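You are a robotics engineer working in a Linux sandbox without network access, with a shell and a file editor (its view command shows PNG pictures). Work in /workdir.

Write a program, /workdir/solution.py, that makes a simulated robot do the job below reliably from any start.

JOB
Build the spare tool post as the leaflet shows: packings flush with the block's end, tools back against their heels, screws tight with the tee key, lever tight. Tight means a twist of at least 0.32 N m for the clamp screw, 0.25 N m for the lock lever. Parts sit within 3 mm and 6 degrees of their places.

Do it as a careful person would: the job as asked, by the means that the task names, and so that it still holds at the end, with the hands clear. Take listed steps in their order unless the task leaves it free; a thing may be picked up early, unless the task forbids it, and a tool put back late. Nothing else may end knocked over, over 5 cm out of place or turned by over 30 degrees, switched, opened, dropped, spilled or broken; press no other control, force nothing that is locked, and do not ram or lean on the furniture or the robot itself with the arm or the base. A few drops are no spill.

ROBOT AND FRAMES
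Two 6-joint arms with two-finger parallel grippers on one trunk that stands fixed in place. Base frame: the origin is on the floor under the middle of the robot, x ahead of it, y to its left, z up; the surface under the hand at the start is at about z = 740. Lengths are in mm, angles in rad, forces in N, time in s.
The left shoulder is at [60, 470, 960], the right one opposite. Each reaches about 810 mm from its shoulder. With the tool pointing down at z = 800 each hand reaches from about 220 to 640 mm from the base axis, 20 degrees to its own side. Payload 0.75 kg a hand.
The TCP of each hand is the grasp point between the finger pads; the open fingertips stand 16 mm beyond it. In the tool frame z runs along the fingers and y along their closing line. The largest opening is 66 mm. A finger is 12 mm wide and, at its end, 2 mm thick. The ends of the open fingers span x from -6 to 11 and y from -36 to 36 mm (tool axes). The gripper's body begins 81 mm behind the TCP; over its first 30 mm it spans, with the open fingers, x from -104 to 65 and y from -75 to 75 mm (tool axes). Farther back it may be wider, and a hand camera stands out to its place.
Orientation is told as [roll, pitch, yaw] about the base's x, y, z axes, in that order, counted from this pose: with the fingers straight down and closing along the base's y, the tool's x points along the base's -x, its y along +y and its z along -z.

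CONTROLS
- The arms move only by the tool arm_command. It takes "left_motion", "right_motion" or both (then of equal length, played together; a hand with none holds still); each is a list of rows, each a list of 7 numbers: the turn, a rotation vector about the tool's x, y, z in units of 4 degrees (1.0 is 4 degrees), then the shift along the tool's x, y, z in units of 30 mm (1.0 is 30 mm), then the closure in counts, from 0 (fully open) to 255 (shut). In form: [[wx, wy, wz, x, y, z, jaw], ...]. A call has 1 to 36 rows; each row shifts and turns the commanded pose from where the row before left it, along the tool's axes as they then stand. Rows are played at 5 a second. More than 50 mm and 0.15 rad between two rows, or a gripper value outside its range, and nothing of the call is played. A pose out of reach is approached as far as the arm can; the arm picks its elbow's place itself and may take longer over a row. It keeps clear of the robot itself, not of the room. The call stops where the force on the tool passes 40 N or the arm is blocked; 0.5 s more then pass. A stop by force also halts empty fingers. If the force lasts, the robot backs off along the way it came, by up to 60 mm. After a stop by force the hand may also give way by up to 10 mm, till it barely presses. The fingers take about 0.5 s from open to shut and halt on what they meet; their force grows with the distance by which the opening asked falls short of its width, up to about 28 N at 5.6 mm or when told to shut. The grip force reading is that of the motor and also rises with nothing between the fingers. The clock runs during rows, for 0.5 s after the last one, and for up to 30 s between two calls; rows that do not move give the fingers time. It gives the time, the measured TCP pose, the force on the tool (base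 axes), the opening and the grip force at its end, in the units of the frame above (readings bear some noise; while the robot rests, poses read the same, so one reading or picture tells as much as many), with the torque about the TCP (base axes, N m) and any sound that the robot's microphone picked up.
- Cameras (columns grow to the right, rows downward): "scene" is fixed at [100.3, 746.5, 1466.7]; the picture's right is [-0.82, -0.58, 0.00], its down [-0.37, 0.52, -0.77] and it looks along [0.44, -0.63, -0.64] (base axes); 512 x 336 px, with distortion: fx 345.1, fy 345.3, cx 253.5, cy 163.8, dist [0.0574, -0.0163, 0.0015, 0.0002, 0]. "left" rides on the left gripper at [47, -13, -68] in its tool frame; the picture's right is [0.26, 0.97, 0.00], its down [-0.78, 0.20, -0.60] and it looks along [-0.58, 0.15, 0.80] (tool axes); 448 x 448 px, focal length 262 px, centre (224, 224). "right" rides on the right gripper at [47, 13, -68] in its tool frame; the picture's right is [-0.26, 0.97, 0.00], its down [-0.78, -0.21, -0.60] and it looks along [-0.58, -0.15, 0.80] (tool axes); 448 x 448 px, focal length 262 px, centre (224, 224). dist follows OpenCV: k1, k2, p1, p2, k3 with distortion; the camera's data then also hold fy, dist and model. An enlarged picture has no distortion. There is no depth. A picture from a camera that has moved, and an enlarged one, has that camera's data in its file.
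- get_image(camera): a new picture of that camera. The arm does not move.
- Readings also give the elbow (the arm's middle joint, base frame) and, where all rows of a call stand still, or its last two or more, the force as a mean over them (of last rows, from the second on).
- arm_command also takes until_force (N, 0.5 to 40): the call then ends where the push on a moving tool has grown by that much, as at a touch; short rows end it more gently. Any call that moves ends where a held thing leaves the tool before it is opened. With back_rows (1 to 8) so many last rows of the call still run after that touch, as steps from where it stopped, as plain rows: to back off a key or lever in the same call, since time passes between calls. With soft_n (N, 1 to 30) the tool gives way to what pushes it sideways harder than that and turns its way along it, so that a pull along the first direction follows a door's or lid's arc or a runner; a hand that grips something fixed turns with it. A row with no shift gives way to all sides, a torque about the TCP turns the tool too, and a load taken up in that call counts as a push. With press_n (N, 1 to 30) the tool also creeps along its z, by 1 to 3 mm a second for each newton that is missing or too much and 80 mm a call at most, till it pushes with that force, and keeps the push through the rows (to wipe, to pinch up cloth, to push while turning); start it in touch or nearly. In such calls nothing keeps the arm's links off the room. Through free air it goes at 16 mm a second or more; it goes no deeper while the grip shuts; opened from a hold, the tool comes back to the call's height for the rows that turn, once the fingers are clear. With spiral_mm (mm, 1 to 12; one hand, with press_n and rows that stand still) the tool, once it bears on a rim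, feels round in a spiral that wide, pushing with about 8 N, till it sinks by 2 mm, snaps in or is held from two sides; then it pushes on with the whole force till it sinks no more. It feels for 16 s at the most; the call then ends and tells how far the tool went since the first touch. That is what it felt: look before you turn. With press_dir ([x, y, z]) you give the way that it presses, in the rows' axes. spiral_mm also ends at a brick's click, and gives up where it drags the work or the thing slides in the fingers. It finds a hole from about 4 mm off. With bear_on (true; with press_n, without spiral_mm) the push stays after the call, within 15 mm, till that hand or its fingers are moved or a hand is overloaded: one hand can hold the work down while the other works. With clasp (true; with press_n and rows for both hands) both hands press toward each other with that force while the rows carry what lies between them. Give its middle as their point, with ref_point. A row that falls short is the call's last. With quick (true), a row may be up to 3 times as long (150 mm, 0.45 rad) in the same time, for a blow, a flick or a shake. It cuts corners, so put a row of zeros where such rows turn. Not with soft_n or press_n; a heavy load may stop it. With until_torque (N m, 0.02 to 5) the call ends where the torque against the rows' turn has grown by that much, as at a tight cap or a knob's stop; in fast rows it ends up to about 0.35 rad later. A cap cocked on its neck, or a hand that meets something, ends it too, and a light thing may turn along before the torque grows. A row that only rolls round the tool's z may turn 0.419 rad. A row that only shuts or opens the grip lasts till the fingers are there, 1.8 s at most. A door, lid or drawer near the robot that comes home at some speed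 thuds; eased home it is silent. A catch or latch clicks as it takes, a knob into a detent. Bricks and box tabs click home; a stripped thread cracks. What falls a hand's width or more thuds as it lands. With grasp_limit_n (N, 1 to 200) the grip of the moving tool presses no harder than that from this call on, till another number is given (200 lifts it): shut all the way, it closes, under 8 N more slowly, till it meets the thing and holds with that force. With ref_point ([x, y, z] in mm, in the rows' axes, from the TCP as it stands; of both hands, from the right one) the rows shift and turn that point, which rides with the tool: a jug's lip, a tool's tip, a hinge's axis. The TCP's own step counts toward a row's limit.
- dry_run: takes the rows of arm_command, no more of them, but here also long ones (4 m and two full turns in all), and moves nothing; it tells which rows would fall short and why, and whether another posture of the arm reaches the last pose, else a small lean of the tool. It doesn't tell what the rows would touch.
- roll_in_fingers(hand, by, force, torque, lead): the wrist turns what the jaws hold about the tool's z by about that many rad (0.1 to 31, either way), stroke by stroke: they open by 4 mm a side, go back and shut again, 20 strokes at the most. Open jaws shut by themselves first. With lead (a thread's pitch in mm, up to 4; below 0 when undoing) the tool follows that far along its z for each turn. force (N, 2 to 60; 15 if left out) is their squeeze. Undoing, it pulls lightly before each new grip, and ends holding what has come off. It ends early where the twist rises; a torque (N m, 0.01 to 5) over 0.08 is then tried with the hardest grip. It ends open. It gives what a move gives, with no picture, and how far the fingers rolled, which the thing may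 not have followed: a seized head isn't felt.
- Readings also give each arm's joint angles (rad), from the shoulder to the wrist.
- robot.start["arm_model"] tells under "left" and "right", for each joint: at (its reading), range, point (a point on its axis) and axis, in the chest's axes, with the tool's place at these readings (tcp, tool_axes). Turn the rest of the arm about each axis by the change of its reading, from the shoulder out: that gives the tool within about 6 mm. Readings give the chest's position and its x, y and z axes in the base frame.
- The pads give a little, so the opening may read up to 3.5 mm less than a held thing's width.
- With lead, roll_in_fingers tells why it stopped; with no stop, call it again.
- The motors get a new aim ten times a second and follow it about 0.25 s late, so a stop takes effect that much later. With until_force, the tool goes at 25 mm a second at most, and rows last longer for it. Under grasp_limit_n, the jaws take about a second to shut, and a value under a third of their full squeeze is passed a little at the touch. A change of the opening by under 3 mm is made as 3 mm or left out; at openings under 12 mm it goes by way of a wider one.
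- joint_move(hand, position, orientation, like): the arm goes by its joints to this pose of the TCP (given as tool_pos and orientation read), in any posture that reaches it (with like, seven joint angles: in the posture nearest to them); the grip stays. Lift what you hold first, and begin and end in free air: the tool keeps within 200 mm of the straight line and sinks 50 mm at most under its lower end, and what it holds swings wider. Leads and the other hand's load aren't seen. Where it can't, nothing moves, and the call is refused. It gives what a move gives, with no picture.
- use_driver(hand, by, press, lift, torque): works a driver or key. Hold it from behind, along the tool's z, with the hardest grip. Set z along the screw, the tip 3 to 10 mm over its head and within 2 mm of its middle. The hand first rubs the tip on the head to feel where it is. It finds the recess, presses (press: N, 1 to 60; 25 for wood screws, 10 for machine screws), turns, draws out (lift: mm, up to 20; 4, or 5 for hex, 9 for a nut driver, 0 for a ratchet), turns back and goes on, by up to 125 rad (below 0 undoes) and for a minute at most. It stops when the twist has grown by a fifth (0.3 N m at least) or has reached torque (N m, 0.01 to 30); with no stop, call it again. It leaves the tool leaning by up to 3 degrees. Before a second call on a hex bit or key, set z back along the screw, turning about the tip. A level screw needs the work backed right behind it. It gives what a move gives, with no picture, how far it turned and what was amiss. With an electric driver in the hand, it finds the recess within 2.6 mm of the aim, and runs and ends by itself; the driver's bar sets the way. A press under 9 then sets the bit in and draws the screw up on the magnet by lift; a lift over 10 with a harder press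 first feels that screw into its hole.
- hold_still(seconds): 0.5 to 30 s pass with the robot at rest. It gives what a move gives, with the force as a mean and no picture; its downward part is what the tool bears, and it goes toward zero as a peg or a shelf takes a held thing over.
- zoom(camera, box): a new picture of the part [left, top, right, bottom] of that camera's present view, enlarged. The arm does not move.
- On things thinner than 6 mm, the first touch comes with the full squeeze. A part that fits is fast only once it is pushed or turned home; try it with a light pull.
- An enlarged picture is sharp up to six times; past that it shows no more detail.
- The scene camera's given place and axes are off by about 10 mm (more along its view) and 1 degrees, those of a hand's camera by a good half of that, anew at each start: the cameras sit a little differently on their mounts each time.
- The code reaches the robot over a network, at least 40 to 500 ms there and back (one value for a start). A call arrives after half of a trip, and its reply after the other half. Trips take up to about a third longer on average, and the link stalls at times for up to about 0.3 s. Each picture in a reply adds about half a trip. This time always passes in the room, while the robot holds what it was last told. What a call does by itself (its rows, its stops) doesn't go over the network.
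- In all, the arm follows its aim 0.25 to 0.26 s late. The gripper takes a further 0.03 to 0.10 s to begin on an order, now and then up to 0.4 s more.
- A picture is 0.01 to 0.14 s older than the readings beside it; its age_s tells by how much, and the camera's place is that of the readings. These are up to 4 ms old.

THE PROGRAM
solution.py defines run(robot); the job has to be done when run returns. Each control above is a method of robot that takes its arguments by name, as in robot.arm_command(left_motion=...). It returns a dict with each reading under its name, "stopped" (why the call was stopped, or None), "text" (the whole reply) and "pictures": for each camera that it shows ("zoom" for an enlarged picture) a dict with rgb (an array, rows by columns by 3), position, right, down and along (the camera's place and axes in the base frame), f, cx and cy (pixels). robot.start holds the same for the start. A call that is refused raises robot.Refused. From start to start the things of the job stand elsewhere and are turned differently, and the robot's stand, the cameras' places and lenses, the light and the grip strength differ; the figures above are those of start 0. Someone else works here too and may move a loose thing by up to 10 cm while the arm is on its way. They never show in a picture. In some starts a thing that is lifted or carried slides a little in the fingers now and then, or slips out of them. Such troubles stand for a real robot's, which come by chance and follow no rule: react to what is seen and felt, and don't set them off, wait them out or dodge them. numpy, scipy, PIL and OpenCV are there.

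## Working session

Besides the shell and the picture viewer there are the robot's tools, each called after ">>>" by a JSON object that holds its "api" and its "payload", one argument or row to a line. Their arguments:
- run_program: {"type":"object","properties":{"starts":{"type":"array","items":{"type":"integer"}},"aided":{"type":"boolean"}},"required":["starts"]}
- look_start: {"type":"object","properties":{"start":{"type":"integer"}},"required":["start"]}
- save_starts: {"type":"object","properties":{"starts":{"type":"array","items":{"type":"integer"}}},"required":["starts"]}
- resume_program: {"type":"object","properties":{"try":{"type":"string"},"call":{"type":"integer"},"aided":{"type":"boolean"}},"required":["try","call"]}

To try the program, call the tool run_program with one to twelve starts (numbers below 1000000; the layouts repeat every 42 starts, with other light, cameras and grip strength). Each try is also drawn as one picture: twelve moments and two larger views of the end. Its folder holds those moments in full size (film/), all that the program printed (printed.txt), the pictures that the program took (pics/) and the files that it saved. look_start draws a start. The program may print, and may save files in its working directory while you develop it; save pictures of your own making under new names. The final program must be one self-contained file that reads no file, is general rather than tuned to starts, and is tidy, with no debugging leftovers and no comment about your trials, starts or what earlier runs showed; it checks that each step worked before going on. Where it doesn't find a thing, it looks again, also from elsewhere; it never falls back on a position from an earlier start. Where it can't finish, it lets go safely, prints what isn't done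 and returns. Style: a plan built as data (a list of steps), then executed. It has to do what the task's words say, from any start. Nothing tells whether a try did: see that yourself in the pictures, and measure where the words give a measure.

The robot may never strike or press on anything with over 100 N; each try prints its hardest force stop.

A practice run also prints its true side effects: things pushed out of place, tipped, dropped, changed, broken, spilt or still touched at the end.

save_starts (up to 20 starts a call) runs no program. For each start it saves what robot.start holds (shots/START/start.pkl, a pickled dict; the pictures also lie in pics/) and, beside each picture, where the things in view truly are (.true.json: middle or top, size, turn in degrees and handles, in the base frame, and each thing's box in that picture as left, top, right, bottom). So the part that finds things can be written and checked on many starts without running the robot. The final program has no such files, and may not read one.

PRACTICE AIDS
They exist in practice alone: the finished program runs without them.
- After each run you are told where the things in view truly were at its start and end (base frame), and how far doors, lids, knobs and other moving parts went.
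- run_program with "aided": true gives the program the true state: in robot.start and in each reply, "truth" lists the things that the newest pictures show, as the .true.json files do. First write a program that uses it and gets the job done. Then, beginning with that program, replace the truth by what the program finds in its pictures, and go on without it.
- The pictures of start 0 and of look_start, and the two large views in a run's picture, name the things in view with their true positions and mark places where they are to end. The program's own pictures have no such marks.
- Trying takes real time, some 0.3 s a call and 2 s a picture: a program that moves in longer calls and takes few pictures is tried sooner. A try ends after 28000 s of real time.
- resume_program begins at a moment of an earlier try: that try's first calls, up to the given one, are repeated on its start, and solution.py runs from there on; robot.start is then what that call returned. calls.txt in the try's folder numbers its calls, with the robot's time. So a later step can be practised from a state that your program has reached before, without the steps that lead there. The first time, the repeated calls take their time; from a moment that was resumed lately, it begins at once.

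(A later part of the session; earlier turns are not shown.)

```bash
cd /workdir && W=150 ./L 063_start138 530 2010 | grep -v "wrench\|peck\|lined"| cut -c1-170; echo;  W=200 ./L 063_start142 560 620 | cut -c1-260 | head -30
```

```text
/workdir/runs/063_start138
 539 1118s off tool 1 [0. -0.66 -0.37] (89.0, 0, [[-13.4, 21.8], [14.4, -21.8], [3.6, 21.1], [-2.6, -21.0]])
 539 1118s off packing 1 [-0.64 0.23 1.29] (89.0, 0, [[-13.4, 21.8], [14.4, -21.8], [3.6, 21.1], [-2.6, -21.0]])
 539 1118s ##### run screw 1 down
 543 1126s look screw 1.43 [364.7 -139.2 742.1 | -0.0 82.3 80.3]
 543 1126s inspect screw True [364.7 -139.2 742.1 | -0.0 82.3 80.3] (rot [0.63 -0.1 -1.99] mm [0.01 1.15 -1.64])
 552 1150s take screw left skew 0 moved (rot [0.7 -0.12 1.05] mm [1.14 0.45 1.05]) opening 12.2 of 13 tilt 44 score 0.59
 557 1164s over [-1.11 -0.44 -0.03] [2.29 -0.69 -13.97]
 566 1177s in (rot [1.11 0.99 0.08] mm [-0.14 0.31 -7.17])
 572 1189s started (rot [0.72 -0.22 -35.87] mm [0.52 0.03 -7.42]) ([547.0, 51.0, 852.0], 99.0, 0)
 572 1189s ran 7.08 ([547.0, 51.0, 852.0], 99.0, 0) (89.0, 0, [[-13.4, 22.8], [14.4, -20.8], [3.6, 21.1], [-2.7, -20.0]])
 572 1189s strokes left 25 140 [0.71 0.81 0.99 0.01 0.9 2.76]
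 607 1294s ran 2.25 ([546.0, 51.0, 847.0], 71.0, 0) (91.0, 0, [[-13.6, 21.2], [13.6, -22.2], [3.4, 20.9], [-3.4, -20.9]])
 607 1294s strokes left 25 140 [0.71 0.81 1. 0.01 0.88 2.76]
 625 1339s ran 0.5 ([546.0, 51.0, 845.0], -51.0, 0) (91.0, 0, [[-12.6, 22.2], [13.6, -21.2], [4.4, 20.9], [-2.4, -21.0]])
 625 1339s strokes left 25 140 [0.71 0.81 1. 0.01 0.88 2.76]
 643 1383s ran -0.33 ([548.0, 51.0, 844.0], 162.0, 0) (87.0, 0, [[-13.2, 22.3], [14.1, -21.3], [3.9, 21.2], [-2.9, -21.2]])
 643 1383s ##### run screw 2 down
 647 1392s look screw 1.39 [407.9 -199.5 742.0 | -0.1 81.5 178.6]
 647 1392s inspect screw True [407.9 -199.5 742.0 | -0.1 81.5 178.6] (rot [0.07 1.49 1.67] mm [1.2 2.35 -1.59])
 656 1410s take screw right skew 0 moved (rot [0.01 0.12 0.53] mm [0.6 1.05 0.83]) opening 12.2 of 13 tilt 14 score 0.53
 662 1429s over [1.01 2.05 0.73] [0.61 0.84 -17.74]
 675 1449s in (rot [-0.47 2.26 -0.82] mm [-0.83 -0.2 -7.6])
 681 1459s started (rot [-0.8 0.41 -36.23] mm [0.01 0.13 -7.2]) ([545.0, 9.0, 852.0], -162.0, 0)
 681 1459s ran 7.3 ([545.0, 9.0, 852.0], -162.0, 0) (87.0, 0, [[-13.1, 21.3], [14.1, -21.3], [3.9, 21.2], [-2.9, -21.2]])
 681 1459s strokes right 35 140 [0.77 0.88 0.92 0.03 0.75 0.35]
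 723 1574s ran 2.46 ([546.0, 9.0, 847.0], -126.0, 0) (90.0, 0, [[-13.0, 22.0], [14.0, -21.0], [3.0, 21.0], [-2.0, -21.0]])
 723 1574s strokes right 35 140 [0.77 0.89 0.91 0.03 0.74 0.35]
 744 1622s ran 0.72 ([547.0, 9.0, 845.0], 94.0, 0) (91.0, 0, [[-13.6, 22.2], [13.6, -21.2], [2.4, 21.0], [-3.4, -20.9]])
 744 1622s strokes right 35 60 [0.78 0.89 0.92 0. 0.74 -2.76]
 775 1697s ran 0.28 ([546.0, 9.0, 844.0], -107.0, 0) (89.0, 0, [[-13.4, 21.8], [13.4, -21.8], [2.6, 21.0], [-2.6, -21.0]])
 775 1697s ##### run screw 3 down
 780 1711s look screw 1.4 [380.6 -303.4 741.8 | 0.1 82.1 138.8]
 780 1711s inspect screw True [380.6 -303.4 741.8 | 0.1 82.1 138.8] (rot [0.68 0.67 8.98] mm [1.47 3.78 -1.99])
 792 1738s take screw right skew 0 moved (rot [0.64 0.73 -0.13] mm [-0.06 0.3 0.19]) opening 12.2 of 13 tilt 26 score 0.50
 799 1756s set_down [422.5 -10.4 743.8 | 54.7 -77.8 -145.3]
 804 1770s look screw 1.47 [421.9 -11.8 743.8 | 51.1 -77.2 -142.7]
 804 1770s inspect screw True [421.9 -11.8 743.8 | 51.1 -77.2 -142.7] (rot [0.99 -0.01 -0.9] mm [-0.61 -1.45 0.02])
 817 1798s take screw left skew 0 moved (rot [-0.19 0. -0.35] mm [-0.43 0.24 0.28]) opening 12.2 of 13 tilt 38 score 0.56
 822 1815s over [0.6 0.29 -3.29] [1.06 0.27 -15.32]
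 830 1826s over [0.26 0.45 0.38] [-0.87 -1.12 0.91]
 837 1836s in (rot [-2.14 1.81 -0.03] mm [-0.62 -0.74 -7.71])
 843 1847s started (rot [-1.15 0.26 -47.57] mm [-0.06 -0.13 -7.78]) ([573.0, 52.0, 852.0], 73.0, 0)
 843 1847s ran 6.73 ([573.0, 52.0, 852.0], 73.0, 0) (91.0, 0, [[-13.6, 21.2], [13.6, -22.2], [2.3, 20.0], [-3.4, -20.9]])
 843 1847s strokes left 30 110 [0.61 0.87 0.89 0.27 0.89 -0.91]
 882 1962s !! arm_command stopped in row 8 (left hand): the held thing left the tool
 890 1977s ran 2.1 ([575.0, 50.0, 847.0], 121.0, 0) (88.0, 0, [[-12.8, 21.6], [14.8, -21.5], [3.3, 21.1], [-2.3, -21.1]])
 890 1977s strokes left 35 40 [0.61 0.83 1.02 0.37 0.74 -2.05]
 923 2047s ran 0.81 ([576.0, 49.0, 845.0], 43.0, 0) (86.0, 0, [[-13.6, 22.1], [14.5, -21.0], [2.5, 21.2], [-2.6, -20.2]])
 923 2047s strokes left 30 20 [0.62 0.9 0.87 0.27 0.89 -1.78]
 984 2170s ran -0.26 ([575.0, 49.0, 844.0], 147.0, 0) (86.0, 0, [[-13.6, 22.1], [14.5, -21.0], [2.5, 21.2], [-2.6, -20.2]])
 984 2170s ##### run screw 4 down
 988 2180s look screw 1.39 [450.6 -439.5 741.9 | 0.0 82.3 50.4]
 988 2180s inspect screw True [450.6 -439.5 741.9 | 0.0 82.3 50.4] (rot [0.59 -0.53 3.84] mm [1.21 0.4 -1.86])
 996 2199s take screw right skew 0 moved (rot [0.15 -0.12 -0.6] mm [-0.25 0.27 0.43]) opening 12.2 of 13 tilt 16 score 0.55
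1002 2215s set_down [439.9 -432.6 743.8 | 54.7 77.8 -64.7]
1006 2224s look screw 1.36 [438.6 -436.2 740.5 | 0.0 82.4 -119.7]
1006 2224s inspect screw True [438.6 -436.2 740.5 | 0.0 82.4 -119.7] (rot [4.45 8.88 -0.96] mm [-1.36 -3.62 -3.32])
1014 2243s take screw right skew 0 moved (rot [-0.59 0.33 0.54] mm [-0.5 0.5 0.74]) opening 12.0 of 13 tilt 37 score 0.55
1020 2262s over [-0.9 0.93 -0.3] [-1.08 -1. -16.33]
1034 2284s in (rot [0.4 -0.44 -0.67] mm [0.41 0.55 -6.66])
1039 2292s started (rot [0.24 0.1 -24.04] mm [0.3 0.43 -7.25]) ([573.0, 7.0, 852.0], -129.0, 0)
1039 2292s ran 7.24 ([573.0, 7.0, 852.0], -129.0, 0) (87.0, 0, [[-13.2, 22.3], [14.1, -21.3], [2.9, 21.2], [-2.9, -21.2]])
1039 2292s strokes right 40 40 [0.75 0.91 0.89 0. 0.66 -2.76]
1145 2525s ran 3.65 ([574.0, 8.0, 848.0], -41.0, 0) (88.0, 0, [[-12.8, 21.6], [13.8, -21.5], [3.3, 21.1], [-2.3, -21.1]])
1145 2525s strokes right 40 40 [0.75 0.92 0.88 0. 0.66 -2.76]
1202 2644s ran 1.89 ([574.0, 10.0, 847.0], 175.0, 0) (90.0, 0, [[-13.0, 22.0], [14.0, -21.0], [3.0, 22.0], [-2.0, -20.0]])
1202 2644s strokes right 45 30 [0.75 0.89 1. -0.01 0.49 -2.75]
1283 2816s ran 0.98 ([575.0, 10.0, 846.0], -89.0, 0) (91.0, 0, [[-13.6, 21.2], [13.6, -21.2], [3.4, 20.9], [-2.4, -21.0]])
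1283 2816s strokes right 45 30 [0.75 0.89 1. -0.01 0.48 -2.75]
1346 2944s ran 0.31 ([575.0, 10.0, 845.0], 90.0, 0) (92.0, 0, [[-12.3, 21.4], [14.3, -21.5], [3.7, 20.9], [-2.7, -20.9]])
1346 2944s ##### check slot 1
1350 2955s off tool 0 [0. -0.49 0.73] (92.0, 0, [[-12.3, 21.4], [14.3, -21.5], [3.7, 20.9], [-2.7, -20.9]])
1350 2955s off packing 0 [-0.29 0.67 1.56] (92.0, 0, [[-12.3, 21.4], [14.3, -21.5], [3.7, 20.9], [-2.7, -20.9]])
1350 2955s ##### check slot 2
1353 2958s off tool 1 [0. -0.96 0.17] (92.0, 0, [[-12.3, 21.4], [14.3, -21.5], [3.7, 20.9], [-2.7, -20.9]])
1353 2958s off packing 1 [-0.55 -0.21 1.97] (92.0, 0, [[-12.3, 21.4], [14.3, -21.5], [3.7, 20.9], [-2.7, -20.9]])
1353 2958s ##### look at the socket of screw 1
1356 2966s socket 0.86 12 [-14.2 21.2 57.5 | 0.0 -0.0 11.2] block[560, 31, 823]y92t0 screw[546, 51, 844]y167t0 e key[532, -332, 799]y-105t0
1356 2966s ##### look at the socket of screw 2
1358 2968s socket 0.84 12 [-14.0 -20.9 57.1 | -0.0 0.0 44.8] block[560, 31, 823]y92t0 screw[547, 9, 844]y-105t0 e key[532, -332, 799]y-105t0
1358 2968s ##### look at the socket of screw 3
1360 2971s socket 0.87 12 [13.9 21.2 57.3 | -0.0 -0.0 -0.0] block[560, 31, 823]y92t0 screw[574, 52, 844]y153t0 e key[532, -332, 799]y-105t0
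1360 2971s ##### look at the socket of screw 4
1362 2974s socket 0.77 11 [14.2 -21.1 57.5 | 0.0 -0.0 55.6] block[560, 31, 823]y92t0 screw[575, 10, 845]y90t0 e key[532, -332, 799]y-105t0
1362 2974s ##### tighten screw 1
1362 2974s spans [75. 35.]
1366 2982s look key 1.29 [532.3 -333.3 744.5 | 0.3 0.2 75.2]
1366 2982s inspect key True [532.3 -333.3 744.5 | 0.3 0.2 75.2] (rot [-0.08 0.8 0.43] mm [-0.52 -1.34 -1.03])
1374 3005s take key right skew 0 moved (rot [0.21 0.2 -1.11] mm [1.63 -0.07 0.04]) opening 5.0 of 6.0 tilt 67 score 0.67
1374 3005s pass right [410.0 0.0 840.0 | 0.0 0.0 -120.0] 14.0 [-5.4 0.0 105.8 | 180.0 52.5 180.0]
1396 3064s (rot [-0.06 -0.18 -0.55] mm [3.33 -1.04 14.44]) block[560, 31, 823]y92t0 screw[546, 51, 844]y167t0 e key[548, 50, 927]y133t0
1418 3107s ##### tighten screw 2
1418 3107s spans [75. 35.]
1423 3123s (rot [-0.77 -1.21 6.99] mm [5.69 -1.47 12.03]) block[560, 29, 823]y86t0 screw[544, 9, 844]y-111t0 e key[549, 8, 924]y168t2
1434 3144s (rot [-0.61 0.89 -0.24] mm [-0.58 -1. 9.99]) block[560, 29, 823]y86t0 screw[544, 9, 844]y-111t0 e key[545, 9, 922]y160t1
1441 3158s (rot [0.41 0.67 -0.4] mm [1.63 0.2 11.85]) block[560, 29, 823]y86t0 screw[544, 9, 844]y-111t0 e key[547, 9, 924]y160t1
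1449 3174s (rot [-0.05 0.47 -0.08] mm [-0.8 -0.01 10.44]) block[560, 29, 823]y86t0 screw[544, 9, 844]y-111t0 e key[544, 9, 922]y161t0
1470 3215s ##### tighten screw 3
1470 3215s spans [75. 35.]
1473 3221s (rot [0.37 -0.09 1.35] mm [0.34 1.56 9.54]) block[560, 29, 823]y85t0 screw[576, 49, 844]y146t0 e key[576, 51, 922]y177t0
1480 3235s (rot [-0.37 0.45 0.14] mm [0.02 -0.46 11.07]) block[560, 29, 823]y86t0 screw[576, 49, 844]y147t0 e key[576, 49, 923]y175t1
1491 3256s (rot [-0.13 0.1 -0.18] mm [1.3 -1.18 11.34]) block[560, 29, 823]y86t0 screw[576, 49, 844]y147t0 e key[577, 48, 923]y175t0
1502 3276s (rot [-0.82 0.93 -1.13] mm [-0.82 1.34 4.]) block[560, 29, 823]y86t0 screw[576, 49, 844]y147t0 e key[576, 52, 920]y175t1
1527 3324s (rot [1.29 1.14 0.71] mm [-4.02 3.64 14.59]) block[560, 29, 823]y86t0 screw[576, 49, 844]y147t0 e key[573, 52, 927]y163t1
1535 3340s (rot [-0.25 -0.16 -0.44] mm [0.15 0.64 8.59]) block[560, 29, 823]y86t0 screw[576, 49, 844]y147t0 e key[576, 50, 920]y162t1
1544 3357s (rot [1.01 0.71 0.67] mm [-0.4 3.27 8.03]) block[560, 29, 823]y86t0 screw[576, 49, 844]y147t0 e key[576, 52, 920]y163t1
1554 3375s (rot [-0.19 -0.3 -0.22] mm [0.31 -1.08 10.63]) block[560, 29, 823]y86t0 screw[576, 49, 844]y147t0 e key[576, 49, 923]y162t1
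1561 3389s (rot [0.29 0.82 0.32] mm [-3.06 1.88 9.4]) block[560, 29, 823]y86t0 screw[576, 49, 844]y147t0 e key[573, 51, 922]y162t1
1572 3409s (rot [0.32 0.51 0.13] mm [-2.31 0.48 9.6]) block[560, 29, 823]y86t0 screw[576, 49, 844]y147t0 e key[574, 49, 922]y162t1
1583 3430s (rot [0.32 0.5 -0.38] mm [-2.57 -2.43 9.14]) block[560, 29, 823]y86t0 screw[576, 49, 844]y147t0 e key[574, 47, 921]y162t1
1594 3450s (rot [-0.13 0.64 1.2] mm [-1.18 -3.09 9.77]) block[560, 29, 823]y86t0 screw[576, 49, 844]y147t0 e key[575, 47, 923]y162t1
1603 3467s (rot [-0.68 0.32 -0.36] mm [2.05 1.1 10.43]) block[560, 29, 823]y86t0 screw[576, 49, 844]y147t0 e key[578, 51, 922]y161t0
1614 3488s (rot [-0.22 -0.24 -0.38] mm [0.77 2.53 11.3]) block[560, 29, 823]y86t0 screw[576, 49, 844]y147t0 e key[576, 52, 924]y161t0
1625 3508s (rot [0.63 0.82 -0.01] mm [-4.49 1.31 9.7]) block[560, 29, 823]y86t0 screw[576, 49, 844]y147t0 e key[572, 50, 922]y162t1
1632 3522s (rot [-0.51 -0.27 1.28] mm [-2.74 -1.15 6.58]) block[560, 29, 823]y86t0 screw[576, 49, 844]y147t0 e key[573, 49, 921]y162t1
1647 3556s socket 0.63 8 [13.8 21.6 57.5 | -0.0 -0.0 45.0] block[560, 29, 823]y86t0 screw[576, 49, 844]y147t0 e key[322, 426, 988]y170t59
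1649 3559s socket 0.82 12 [14.3 21.2 57.3 | -0.0 0.0 9.9] block[560, 29, 823]y86t0 screw[576, 49, 844]y147t0 e key[322, 425, 989]y170t59
1649 3559s spans [75. 35.]
1654 3574s (rot [0.29 -0.24 -1.4] mm [0.65 2.2 13.98]) block[560, 29, 823]y86t0 screw[576, 49, 844]y147t0 e key[576, 51, 927]y123t1
1676 3625s (rot [-0.08 -1.18 0.97] mm [0.12 0.52 9.22]) block[560, 29, 823]y86t0 screw[576, 49, 844]y134t0 e key[575, 51, 921]y163t1
1690 3648s (rot [-0.84 -1.09 -0.17] mm [3.25 -1.57 10.15]) block[560, 29, 823]y86t0 screw[576, 49, 844]y134t0 e key[578, 50, 922]y162t1
1705 3675s (rot [-0.28 -1.1 -0.05] mm [3.71 0.07 10.03]) block[560, 29, 823]y86t0 screw[576, 49, 844]y133t0 e key[578, 51, 922]y162t1
1716 3696s (rot [0.65 0.79 -0.74] mm [-2.06 1.34 8.63]) block[560, 29, 823]y86t0 screw[576, 49, 844]y133t0 e key[575, 51, 921]y162t1
1727 3716s (rot [0.12 0.43 0.09] mm [0.13 1.21 7.67]) block[560, 29, 823]y86t0 screw[576, 49, 844]y133t0 e key[576, 51, 920]y162t0
1736 3736s stuck (rot [0.25 0.41 5.77] mm [-1.98 0.64 4.58])
1739 3741s (rot [0.16 0.5 -0.14] mm [-0.3 1.63 8.7]) block[560, 29, 823]y86t0 screw[576, 49, 844]y133t0 e key[576, 52, 921]y162t0
1750 3761s (rot [-0.26 0.16 -0.57] mm [-2.12 0.56 7.38]) block[560, 29, 823]y86t0 screw[576, 49, 844]y133t0 e key[574, 51, 920]y162t0
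1759 3778s (rot [-0.01 0.1 0.45] mm [-1.74 -0.09 8.82]) block[560, 29, 823]y86t0 screw[576, 49, 844]y133t0 e key[574, 50, 922]y163t1
1771 3808s (rot [-1.22 -0.96 -0.17] mm [0.64 -2.39 11.19]) block[560, 29, 823]y86t0 screw[576, 49, 844]y133t0 e key[575, 48, 923]y102t2
1784 3830s (rot [-0.8 -0.62 0.45] mm [1.18 -1.29 10.]) block[560, 29, 823]y86t0 screw[576, 49, 844]y133t0 e key[576, 49, 922]y103t1
1797 3863s (rot [-0.35 -1.72 -0.34] mm [1. -0.75 11.29]) block[560, 29, 823]y86t0 screw[576, 49, 844]y133t0 e key[575, 50, 923]y162t2
1811 3887s (rot [-0.99 -1.04 0.31] mm [3.3 -1.44 8.86]) block[560, 29, 823]y86t0 screw[576, 49, 844]y131t0 e key[578, 50, 921]y158t1
1822 3908s (rot [0.49 0.81 -0.78] mm [-1.07 2.72 10.13]) block[560, 29, 823]y86t0 screw[576, 49, 844]y131t0 e key[575, 53, 922]y157t1
1833 3928s (rot [-0.03 -0.1 -0.26] mm [1.1 0.82 10.76]) block[560, 29, 823]y86t0 screw[576, 49, 844]y131t0 e key[577, 51, 922]y158t0
1844 3949s (rot [0.05 0.86 0.03] mm [-1.33 1.67 8.53]) block[560, 29, 823]y86t0 screw[576, 49, 844]y131t0 e key[575, 52, 919]y158t1
1859 3980s ##### tighten screw 4
1859 3980s spans [75. 35.]
1862 3985s (rot [-0.06 -0.68 1.47] mm [3.59 1.13 6.07]) block[560, 29, 823]y86t0 screw[572, 7, 845]y84t0 e key[575, 9, 917]y172t1
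1886 4033s (rot [-1.48 -0.45 1.01] mm [0.17 -0.11 11.01]) block[560, 29, 823]y86t0 screw[572, 7, 845]y11t0 e key[572, 9, 922]y165t1
1906 4076s (rot [1.01 -0.98 -3.12] mm [1.97 0. 10.13]) block[560, 29, 823]y86t0 screw[572, 7, 845]y-50t0 e key[573, 7, 922]y165t1
1930 4123s (rot [-0.14 -1.71 0.96] mm [3.96 1.1 8.12]) block[560, 29, 823]y86t0 screw[572, 7, 844]y-103t0 e key[575, 9, 919]y169t2
1949 4159s ##### put the key back
1954 4169s look key block 1.9 [530.1 -335.7 739.8 | 0.5 -0.3 -104.9]
1954 4169s inspect key block True [530.1 -335.7 739.8 | 0.5 -0.3 -104.9] (rot [-0.54 -0.41 0.16] mm [-1.63 -2.83 -0.09])
1954 4169s pass left [410.0 0.0 840.0 | 0.0 0.0 -120.0] 6.0 [3.6 6.2 56.1 | -180.0 67.5 60.0]
1969 4215s stand [527.7 -332.9 738.5 | 0.4 -0.2 -104.5] [527.9 -334.2 739.8 | 0.5 -0.3 -104.9] [452.7 -360.0 792.2 | -0.5 0.5 75.0] block[560, 29, 823
1973 4222s (rot [1.21 0.82 -0.41] mm [-3.88 2.02 10.43]) block[560, 29, 823]y86t0 screw[548, 51, 844]y134t0 screw[544, 9, 844]y-137t0 screw[576, 49, 8
1979 4235s down (rot [-0.04 -0.05 0.05] mm [-0.06 0.15 0.71])
1985 4248s look key 1.3 [530.5 -336.4 744.2 | -0.0 0.2 75.9]
1985 4248s inspect key True [530.5 -336.4 744.2 | -0.0 0.2 75.9] (rot [-0.13 0.07 0.63] mm [2.91 -3.63 -1.06])
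1985 4248s ##### square the block
1989 4257s yaw -4.426971126332862 (86.0, 0, [[-12.6, 22.2], [13.5, -21.1], [3.5, 21.3], [-2.6, -20.2]])
2005 4292s yaw 1.093322891758723 (91.0, 0, [[-12.6, 21.2], [13.6, -21.2], [3.4, 20.9], [-2.4, -21.0]])
2005 4292s ##### put the collar on
2006 4300s CAP Traceback (most recent call last):
2006 4300s real 3795 cpu 218

/workdir/runs/063_start142
 567 1381s over [1.28 -1.31 -0.15] [0.74 1.05 0.5]
 577 1398s in (rot [-0.38 1.53 0.36] mm [-0.56 -0.3 -6.06])
 582 1406s started (rot [0.5 0.11 -36.33] mm [0.2 0.1 -7.63]) ([396.0, 101.0, 852.0], -157.0, 0)
 582 1406s ran 6.87 ([396.0, 101.0, 852.0], -157.0, 0) (-91.0, 0, [[-12.4, 21.8], [13.4, -20.8], [3.6, 22.1], [-2.6, -22.0]])
 582 1406s strokes left 20 140 [0.79 0.39 1.71 0.09 0.73 -0.39]
   TB put_in_screw,run_down,twirl,travel,make_room,travel,make_room,travel,make_room,travel,make_room,travel,make_room,travel,make_room,travel,make_room,travel,make_room,travel,make_room,travel,make_room,travel,make_room,travel,make_room,travel,make_room,trave
   TB recover,travel,make_room,travel,make_room,travel,make_room,travel,make_room,travel,make_room,travel,make_room,travel,make_room,travel,make_room,travel,make_room,travel,make_room,travel,make_room,travel,make_room,travel,make_room,travel,make_room,travel,m
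   TB recover,travel,make_room,travel,make_room,travel,make_room,travel,make_room,travel,make_room,travel,make_room,travel,make_room,travel,make_room,travel,make_room,travel,make_room,travel,make_room,travel,make_room,travel,make_room,travel,make_room,travel,m
   TB recover,travel,make_room,travel,make_room,travel,make_room,travel,make_room,travel,make_room,travel,make_room,travel,make_room,travel,make_room,travel,make_room,travel,make_room,travel,make_room,travel,make_room,travel,make_room,travel,make_room,travel,m
   TB recover,travel,make_room,travel,make_room,travel,make_room,travel,make_room,travel,make_room,travel,make_room,travel,make_room,travel,make_room,travel,make_room,travel,make_room,travel,make_room,travel,make_room,travel,make_room,travel,make_room,travel,m
   TB put_in_screw,examine,look_from_above,travel,make_room,travel,make_room,travel,make_room,travel,make_room,travel,make_room,travel,make_room,travel,make_room,travel,make_room,travel,make_room,travel,make_room,travel,make_room,travel,make_room,travel,make_r
   TB recover,travel,make_room,travel,make_room,travel,make_room,travel,make_room,travel,make_room,travel,make_room,travel,make_room,travel,make_room,travel,make_room,travel,make_room,travel,make_room,travel,make_room,travel,make_room,travel,make_room,travel,m
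   TB recover,travel,make_room,travel,make_room,travel,make_room,travel,make_room,travel,make_room,travel,make_room,travel,make_room,travel,make_room,travel,make_room,travel,make_room,travel,make_room,travel,make_room,travel,make_room,travel,make_room,travel,m
   TB recover,travel,make_room,travel,make_room,travel,make_room,travel,make_room,travel,make_room,travel,make_room,travel,make_room,travel,make_room,travel,make_room,travel,make_room,travel,make_room,travel,make_room,travel,make_room,travel,make_room,travel,m
   TB recover,travel,make_room,travel,make_room,travel,make_room,travel,make_room,travel,make_room,travel,make_room,travel,make_room,travel,make_room,travel,make_room,travel,make_room,travel,make_room,travel,make_room,travel,make_room,travel,make_room,travel,m
   TB put_in_screw,examine,look_from_above,travel,make_room,travel,make_room,travel,make_room,travel,make_room,travel,make_room,travel,make_room,travel,make_room,travel,make_room,travel,make_room,travel,make_room,travel,make_room,travel,make_room,travel,make_r
   TB recover,travel,make_room,travel,make_room,travel,make_room,travel,make_room,travel,make_room,travel,make_room,travel,make_room,travel,make_room,travel,make_room,travel,make_room,travel,make_room,travel,make_room,travel,make_room,travel,make_room,travel,m
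   TB recover,travel,make_room,travel,make_room,travel,make_room,travel,make_room,travel,make_room,travel,make_room,travel,make_room,travel,make_room,travel,make_room,travel,make_room,travel,make_room,travel,make_room,travel,make_room,travel,make_room,travel,m
   TB recover,travel,make_room,travel,make_room,travel,make_room,travel,make_room,travel,make_room,travel,make_room,travel,make_room,travel,make_room,travel,make_room,travel,make_room,travel,make_room,travel,make_room,travel,make_room,travel,make_room,travel,m
   TB recover,travel,make_room,travel,make_room,travel,make_room,travel,make_room,travel,make_room,travel,make_room,travel,make_room,travel,make_room,travel,make_room,travel,make_room,travel,make_room,travel,make_room,travel,make_room,travel,make_room,travel,m
   TB put_in_screw,examine,look_from_above,travel,make_room,travel,make_room,travel,make_room,travel,make_room,travel,make_room,travel,make_room,travel,make_room,travel,make_room,travel,make_room,travel,make_room,travel,make_room,travel,make_room,travel,make_r
   TB recover,travel,make_room,travel,make_room,travel,make_room,travel,make_room,travel,make_room,travel,make_room,travel,make_room,travel,make_room,travel,make_room,travel,make_room,travel,make_room,travel,make_room,travel,make_room,travel,make_room,travel,m
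   TB recover,travel,make_room,travel,make_room,travel,make_room,travel,make_room,travel,make_room,travel,make_room,travel,make_room,travel,make_room,travel,make_room,travel,make_room,travel,make_room,travel,make_room,travel,make_room,travel,make_room,travel,m
   TB recover,travel,make_room,travel,make_room,travel,make_room,travel,make_room,travel,make_room,travel,make_room,travel,make_room,travel,make_room,travel,make_room,travel,make_room,travel,make_room,travel,make_room,travel,make_room,travel,make_room,travel,m
   TB recover,travel,make_room,travel,make_room,travel,make_room,travel,make_room,travel,make_room,travel,make_room,travel,make_room,travel,make_room,travel,make_room,travel,make_room,travel,make_room,travel,make_room,travel,make_room,travel,make_room,travel,m
 614 1768s real 1766 cpu 514
```

```bash
cd /workdir && wc -l src/* && cat src/1_math.py src/5_arm.py
```

```text
   150 src/1_math.py
   320 src/2_vision.py
   158 src/3_parts.py
   145 src/4_find.py
   278 src/5_arm.py
   290 src/6_cell.py
   188 src/7_grasp.py
   440 src/8_handle.py
   373 src/9_turn.py
   178 src/9_zplan.py
   111 src/dev.py
  2631 total
"""Builds the spare tool post as its leaflet shows.

The hand cameras find every thing by fitting a model of its edges to the pictures.  The bolted
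slide serves as the gauge that the arms are calibrated on.  Poses are 4 x 4 matrices in the base
frame, lengths are in mm and angles in rad.
"""
import contextlib
import functools
import itertools
from dataclasses import dataclass, field

import cv2
import numpy as np
from scipy.optimize import least_squares
from scipy.spatial import ConvexHull, KDTree
from scipy.spatial.transform import Rotation

DEG = np.pi / 180
TABLE = 740.0
X, Y, Z = np.eye(3)


class Trouble(Exception):
    """A step did not go as planned."""


class Stop(Trouble):
    """An arm met a force or a torque that ended its move."""


class Unreachable(Trouble):
    """No hand can get at a thing."""


class Missing(Trouble):
    """A thing is not seen where it should be."""


class Slip(Trouble):
    """The fingers lost what they held."""


# ---------------------------------------------------------------- rigid motions

def at(x=0.0, y=0.0, z=0.0):
    return np.array([[1, 0, 0, x], [0, 1, 0, y], [0, 0, 1, z], [0, 0, 0, 1.0]])


def rx(a):
    c, s = np.cos(a), np.sin(a)
    return np.array([[1, 0, 0, 0], [0, c, -s, 0], [0, s, c, 0], [0, 0, 0, 1]])


def ry(a):
    c, s = np.cos(a), np.sin(a)
    return np.array([[c, 0, s, 0], [0, 1, 0, 0], [-s, 0, c, 0], [0, 0, 0, 1]])


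def rz(a):
    c, s = np.cos(a), np.sin(a)
    return np.array([[c, -s, 0, 0], [s, c, 0, 0], [0, 0, 1, 0], [0, 0, 0, 1]])


def pose(axes, place=(0, 0, 0)):
    T = at(*place)
    T[:3, :3] = axes[:3, :3]
    return T


def twist(step):
    """The pose given by a rotation vector followed by a shift."""
    return pose(cv2.Rodrigues(np.array(step[:3], float))[0], step[3:])


def inv(T):
    return pose(T.T, -T[:3, 3] @ T[:3, :3])


def apply(T, points):
    return np.asarray(points, float) @ T[:3, :3].T + T[:3, 3]


def length(v):
    return np.linalg.norm(v, axis=-1)


def unit(v):
    return v / (length(v)[..., None] + 1e-12)


def wrap(a, period=2 * np.pi):
    return (a + period / 2) % period - period / 2


def heading(v):
    return np.arctan2(v[1], v[0])


def lean(T):
    """The angle between a pose's z and the vertical."""
    return np.arccos(np.clip(T[2, 2], -1, 1))


def gap(A, B):
    """The rotation vector and the shift, in base axes, that take pose B to pose A."""
    R = A[:3, :3] @ B[:3, :3].T
    v, c = np.array([R[2, 1] - R[1, 2], R[0, 2] - R[2, 0], R[1, 0] - R[0, 1]]) / 2, (R.trace() - 1) / 2
    v = unit(v) * np.arctan2(length(v), c) if c > -0.99 else Rotation.from_matrix(R).as_rotvec()
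    return np.concatenate([v, A[:3, 3] - B[:3, 3]])


def nudge(T, step):
    """Turns a pose about its own origin and shifts it, both in base axes."""
    return pose(twist(step) @ T, T[:3, 3] + step[3:])


def about(point, T):
    """The turn T, made about a point."""
    return at(*point) @ T @ at(*-np.asarray(point, float))


def turns(n):
    return [rz(2 * np.pi * k / n) for k in range(n)]


def swept(T, angles):
    """The motions that turn clockwise about a pose's z by these angles."""
    return [T @ rz(-angle) @ inv(T) for angle in angles]


def along(z, place=(0, 0, 0)):
    """A pose whose z points along the given direction."""
    z = unit(np.asarray(z, float))
    x = unit(np.cross(Y if abs(z[1]) < 0.9 else X, z))
    return pose(np.stack([x, np.cross(z, x), z], 1), place)


def between(A, B, step=15.0, turn=0.1):
    """Poses on the straight way from A (left out) to B."""
    d = gap(B, A)
    n = int(max(length(d[3:]) / step, length(d[:3]) / turn)) + 1
    return [nudge(A, d * k / n) for k in range(1, n + 1)]


def belief(degrees, mm, axes=np.eye(4)):
    """The information matrix of a pose known to within these spreads along the given axes."""
    spread = np.concatenate([DEG * np.ones(3) * degrees, np.ones(3) * mm])
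    R = np.kron(np.eye(2), axes[:3, :3])
    return R @ np.diag(spread ** -2.0) @ R.T


# ---------------------------------------------------------------- the arms

SIDES = {'left': -1, 'right': 1}
RANGES = np.array([[-3.0, 3.0], [-1.7, 1.15], [0.64, 2.9], [-2.9, 2.9], [0.2, 2.1], [-2.95, 2.95]])
STOPS = np.array([[-3.03, 3.03], [-1.8, 1.2], [0.61, 3.08], [-3.03, 3.03], [0.1, 2.18], [-3.03, 3.03]])
READING_OFFSETS = np.array([0, -1.4, 0.9, 0, -0.2, 0]) / 1000
DROOP = np.array([0, 54, 16, 40, 40, 0]) / 1e6
YIELD = np.array([0, 6, 2, 16, 16, 16]) / 1e6
FRICTION = np.array([2, 10.5, 6.5, 3, 4, 2.5]) / 1000
TRUNK_FRONT, TRUNK_TOP = 182, 843
UPPER_ARM, CROOK = np.hypot(60, 300), np.arctan2(60, 300)


def shoulder(side):
    return np.array([60, -470 * SIDES[side], 960.0])


def links(side, q):
    s = SIDES[side]
    steps = [at(*shoulder(side)) @ rz(s * q[0]), ry(q[1]), at(60, 0, 300) @ ry(q[2]),
             at(z=300) @ rz(s * q[3]), ry(q[4]), rz(s * q[5]) @ at(z=200)]
    return np.array(list(itertools.accumulate(steps, np.matmul)))


def forward(side, q):
    return links(side, q)[-1]


def jacobian(side, q, point=(0, 0, 0)):
    """How the tool turns, and a point of the tool frame moves, with each joint."""
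    L = links(side, q)
    axes = np.where(np.array([1, 0, 0, 1, 0, 1])[:, None], SIDES[side] * L[:, :3, 2], L[:, :3, 1])
    return np.concatenate([axes.T, np.cross(axes, apply(L[-1], point) - L[:, :3, 3]).T])


def elbow_angle(side, T):
    """The elbow's angle at one tool pose or many; a pose that is too far gives a straight elbow."""
    reach = length(T[..., :3, 3] - 200 * T[..., :3, 2] - shoulder(side))
    return CROOK + np.arccos(np.clip((reach ** 2 - UPPER_ARM ** 2 - 300 ** 2) / (600 * UPPER_ARM), -1, 1))


def inverse(side, T):
    """The joint angles of one tool pose or many."""
    s, wrist = SIDES[side], (T[..., :3, 3] - 200 * T[..., :3, 2] - shoulder(side)).T
    bend = elbow_angle(side, T) - CROOK
    lift = np.arctan2(np.hypot(*wrist[:2]), wrist[2]) - np.arctan2(300 * np.sin(bend), UPPER_ARM + 300 * np.cos(bend))
    forearm = Rotation.from_euler('ZY', np.transpose([heading(wrist), lift + bend]))
    x, y, z = (forearm.inv().as_matrix() @ T[..., :3, :3]).T
    return np.transpose([s * heading(wrist), lift - CROOK, bend + CROOK, s * heading(z),
                         np.arccos(np.clip(z[2], -1, 1)), s * np.arctan2(y[2], -x[2])])


def trunk_gap(T):
    """The gap between the gripper, at one pose or many, and the robot's trunk."""
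    poses, skin = T.reshape(-1, 4, 4), gripper_shape(OPEN).skin[0][::12]
    gaps, near = np.full(len(poses), 100.0), poses[:, 0, 3] - 200 * poses[:, 0, 2].clip(0) < TRUNK_FRONT + 170
    x, z = (poses[near, k, :3] @ skin.T + poses[near, k, 3:] for k in (0, 2))
    gaps[near] = np.maximum(x - TRUNK_FRONT, z - TRUNK_TOP).min(1)
    return gaps.reshape(T.shape[:-2])


def leverage(side, q):
    """The lever of the hand's weight about each joint."""
    return jacobian(side, q, (0, 0, -100))[5]


def camera_pose(picture):
    axes = np.stack([picture['right'], picture['down'], picture['along']], 1)
    return pose(Rotation.from_matrix(axes).as_matrix(), picture['position'])


class Arm:
    """One arm.  It leads each joint's command by that joint's droop and friction."""

    def __init__(self, robot, side, fallen):
        self.robot, self.side, self.fallen, self.twin = robot, side, fallen, None
        self.errors = np.zeros(14)
        self.lead, self.band = np.zeros(6), np.zeros(6)
        self.jaw, self.held, self.grasp, self.width = 0.0, None, None, 0.0
        self.command, self.rows, self.goal, self.directions = None, [], None, None
        self.jolted, self.way_out = False, None
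        self.read(robot.start)
        self.lens = inv(forward(side, self.q)) @ camera_pose(robot.start['pictures'][side])

    def read(self, reply):
        side, self.reply = self.side, reply
        told = pose(Rotation.from_euler('xyz', reply[side + '_orientation']).as_matrix() @ ry(np.pi)[:3, :3],
                    reply[side + '_tool_pos'])
        q = np.delete(reply[side + '_joint angles'], 2) + READING_OFFSETS
        J, trust = jacobian(side, q), belief(0.06, 0.12)
        self.q = q + np.linalg.solve(J.T @ trust @ J + np.eye(6) / 0.0007 ** 2, J.T @ trust @ gap(told, forward(side, q)))
        self.opening = reply[side + '_opening']

    def true_pose(self, q, errors=None):
        """Where the fingers truly are at these readings: joint offsets, sag, and the fingers' seat."""
        e = self.errors if errors is None else errors
        sag = np.array([0, e[6], e[7], 0, 0, 0]) * leverage(self.side, q) / 500
        return forward(self.side, q + e[:6] + sag) @ twist(e[8:])

    @property
    def pose(self):
        return self.true_pose(self.q)

    def joints(self, T):
        """The readings at which the fingers truly are at T."""
        q = inverse(self.side, T @ inv(twist(self.errors[8:]))) - self.errors[:6]
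        return q - np.array([0, *self.errors[6:8], 0, 0, 0]) * leverage(self.side, q) / 500

    def leeway(self, T):
        """How far the joints are from the ends of their ranges, and from the trunk, at one tool pose or many."""
        q = inverse(self.side, T) - self.errors[:6]
        return np.minimum(np.minimum(q - RANGES[:, 0], RANGES[:, 1] - q).min(-1), trunk_gap(T) / 400)

    def clearance(self, T, opening, points):
        """The gap that the hand and its load leave to the table and to the points, with the tool at T."""
        load = room(self.held.shape, T @ self.held.in_hand, points) if self.held else np.inf
        return min(load, room(gripper_shape(round(opening)), T, points))

    def azimuth(self, point):
        return heading(np.subtract(point[:2], shoulder(self.side)[:2]))

    def balls(self, q):
        """Balls that cover the forearm and the hand: their centres and radii."""
        L = links(self.side, q)
        forearm = np.c_[np.linspace(L[2, :3, 3], L[3, :3, 3], 6), np.full(6, 50)]
        return np.concatenate([forearm, np.c_[apply(L[-1], HAND_BALLS[:, :3]), HAND_BALLS[:, 3]]])

    def aim(self, q, directions):
        """The commanded pose that holds the joints at q while they turn in these directions."""
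        droop = DROOP * leverage(self.side, q)
        if self.held:
            centre = apply(self.held.in_hand, self.held.shape.middle)
            droop += YIELD * WEIGHTS.get(self.held.kind, 0.5) * jacobian(self.side, q, centre)[5]
        friction = FRICTION + 0.42 * abs(droop) + self.band
        return forward(self.side, np.clip(q + droop + self.lead + directions * friction, *STOPS.T))

    def queue(self, *poses):
        """Adds the rows that lead to these commanded poses."""
        for T in poses:
            for piece in between(self.command, T, 48, 0.145):
                d = gap(inv(self.command) @ piece, np.eye(4))
                self.rows.append([*d[:3] / (4 * DEG), *d[3:] / 30, self.jaw])
                self.command = piece

    def trace(self, path):
        """Adds the rows that run through these joint readings."""
        path = np.array([self.goal if self.rows else self.q, *path])
        if abs(np.diff(path, axis=0)).max() > 1.0:
            raise Trouble(f'the {self.side} wrist would have to swing round')
        directions = np.clip(np.diff(path, axis=0) / 0.0004, -1, 1)
        self.queue(*[self.aim(q, d) for q, d in zip(path, [directions[0], *directions])])
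        self.goal, self.directions = path[-1], directions[-1]

    def send(self, **options):
        """Plays the rows."""
        rows, self.rows = self.rows, []
        for k in range(0, len(rows), 36):
            self.read(self.robot.arm_command(**{self.side + '_motion': rows[k:k + 36]}, **options))
            self.twin.read(self.reply)
            if why := self.reply['stopped'] or 'out of reach' in self.reply['text'] and 'a pose is out of reach':
                self.command, self.jolted = forward(self.side, self.q), True
                self.resync()
                raise (Slip if 'left the tool' in why else Stop)(f'the {self.side} arm was stopped: {why}')

    def follow(self, path, free=True):
        """Runs through joint readings and rests in the middle of the friction's band, where nothing creeps."""
        for _ in range(3):
            self.trace(path)
            self.queue(self.command, self.command, self.aim(self.goal, 0))
            try:
                self.send()
                break
            except Slip:
                self.check_hold()
                path = path[length(path - self.q).argmin():]
        if free and abs(self.goal - self.q).max() > 0.06:
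            self.jolted = True
            raise Trouble(f'the {self.side} arm does not get where it is sent')
        if free:
            short = np.clip(self.goal - self.q, -0.012, 0.012)
            self.lead = np.clip(self.lead + 0.25 * short * abs(self.directions), -0.02, 0.02)
            self.band = np.clip(self.band + 0.06 * short * self.directions, -0.003, 0.004)

    def arrive(self, path):
        """Follows a path through free air to a pose that the hand can come back to."""
        self.way_out = None
        self.follow(path)
        if abs(self.lead).max() > 0.008:
            self.resync()
        self.way_out = self.pose

    def line(self, *poses, step=15.0, turn=0.1):
        """Joint readings on straight lines through true poses, from where the rows end."""
        first = self.true_pose(self.goal) if self.rows else self.pose
        return [self.joints(T) for A, B in zip([first, *poses], poses) for T in between(A, B, step, turn)]

    def glide(self, *poses, step=15.0, turn=0.1, free=True):
        self.follow(self.line(*poses, step=step, turn=turn), free)

    def twist_about(self, point):
        """The twist on the tool, in N m, about the vertical through a point."""
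        force, torque = (self.reply[self.side + name] for name in ('_contact_force', '_ft_torque'))
        return torque[2] + np.cross(self.pose[:3, 3] - point, force)[2] / 1000

    def check_hold(self):
        if self.held and not -4.5 < self.opening - self.width < 4:
            lost, self.held = self.held, None
            self.fallen.add(lost.kind)
            raise Slip(f'the {lost.kind} is not in the fingers')

    def roll(self, angle):
        """Adds rows that turn only the last joint."""
        n = int(abs(angle) / 0.36) + 1
        self.rows += [[0, 0, angle / n / (4 * DEG), 0, 0, 0, self.jaw] for _ in range(n + 1)]
        self.rows[-1][2], self.command = 0, self.command @ rz(angle)

    def settle(self, T, point=TIP, sideways=0.6, height=1.0, tries=5, free=True):
        """Small corrections, with as few of the large joints as will do, until a tool point is in place."""
        learned = self.lead, self.band
        for _ in range(tries):
            error = gap(T @ at(*point), self.pose @ at(*point))
            if length(error[3:5]) < sideways and abs(error[5]) < height and length(error[:3]) < 0.8 * DEG:
                break
            J, trust = jacobian(self.side, self.q, point), belief(0.4, (sideways / 2, sideways / 2, height / 2))
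            choices = []
            for moving in itertools.product((0, 1), repeat=3):
                K = J * [*moving, 1, 1, 1]
                step = np.linalg.solve(K.T @ trust @ K + np.eye(6) / 0.02 ** 2, K.T @ trust @ error)
                left = error - K @ step
                choices.append((left @ trust @ left + 3 * sum(moving), step))
            self.follow([self.q + min(choices, key=lambda c: c[0])[1]], free)
        if length(gap(T @ at(*point), self.pose @ at(*point))[3:]) > 3.5:
            self.lead, self.band = learned

    def set_jaw(self, opening):
        """Takes effect with the next move."""
        self.jaw = float(np.clip(255 * (1 - opening / OPEN), 0, 255))

    def grip(self, opening, **options):
        self.set_jaw(opening)
        self.queue(self.command, self.command)
        self.send(**options)

    def wake(self, T):
        """Sets the commanded pose anew, by a move of the joints."""
        q = self.joints(T)
        command = self.aim(q - self.lead, 0)
        angles = Rotation.from_matrix((command @ ry(np.pi))[:3, :3]).as_euler('xyz')
        self.read(self.robot.joint_move(hand=self.side, position=command[:3, 3], orientation=angles,
                                        like=np.insert(q, 2, 0)))
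        self.command, self.lead, self.jolted = command, np.zeros(6), False

    def resync(self):
        """Makes the commanded pose known again; its reckoning is lost at a stop, and drifts with many rows."""
        with contextlib.suppress(self.robot.Refused):
            self.wake(self.pose)

    def looking(self, point, distance, azimuth, tilt, roll=0.0, pixel=(0, -0.3)):
        """The tool pose that shows a point in the part of the picture that the fingers leave free."""
        camera = tool_axes(azimuth, tilt, roll) @ self.lens
        return pose(camera, point - distance * unit(camera[:3, :3] @ [*pixel, 1])) @ inv(self.lens)

    def view(self, points=None, margin=1.25):
        """A new picture, enlarged round the points if there are any."""
        box = None
        if points is not None:
            P = apply(inv(self.pose @ self.lens), points)
            u = np.clip(224 + 262.3 * P[:, :2] / np.maximum(P[:, 2:], 10), 0, 448)
            size = int(np.clip(margin * np.ptp(u, axis=0).max() + 8, 76, 448))
            corner = np.clip((u.min(0) + u.max(0) - size) / 2, 0, 448 - size).astype(int).tolist()
            box = corner + [c + size for c in corner] if size < 400 else None
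        reply = self.robot.zoom(camera=self.side, box=box) if box else self.robot.get_image(camera=self.side)
        picture = reply['pictures']['zoom' if box else self.side]
        view = View(picture, self.pose @ self.lens, [(finger_shape(round(self.opening)), self.pose)])
        view.arm, view.q = self, self.q.copy()
        return view
```

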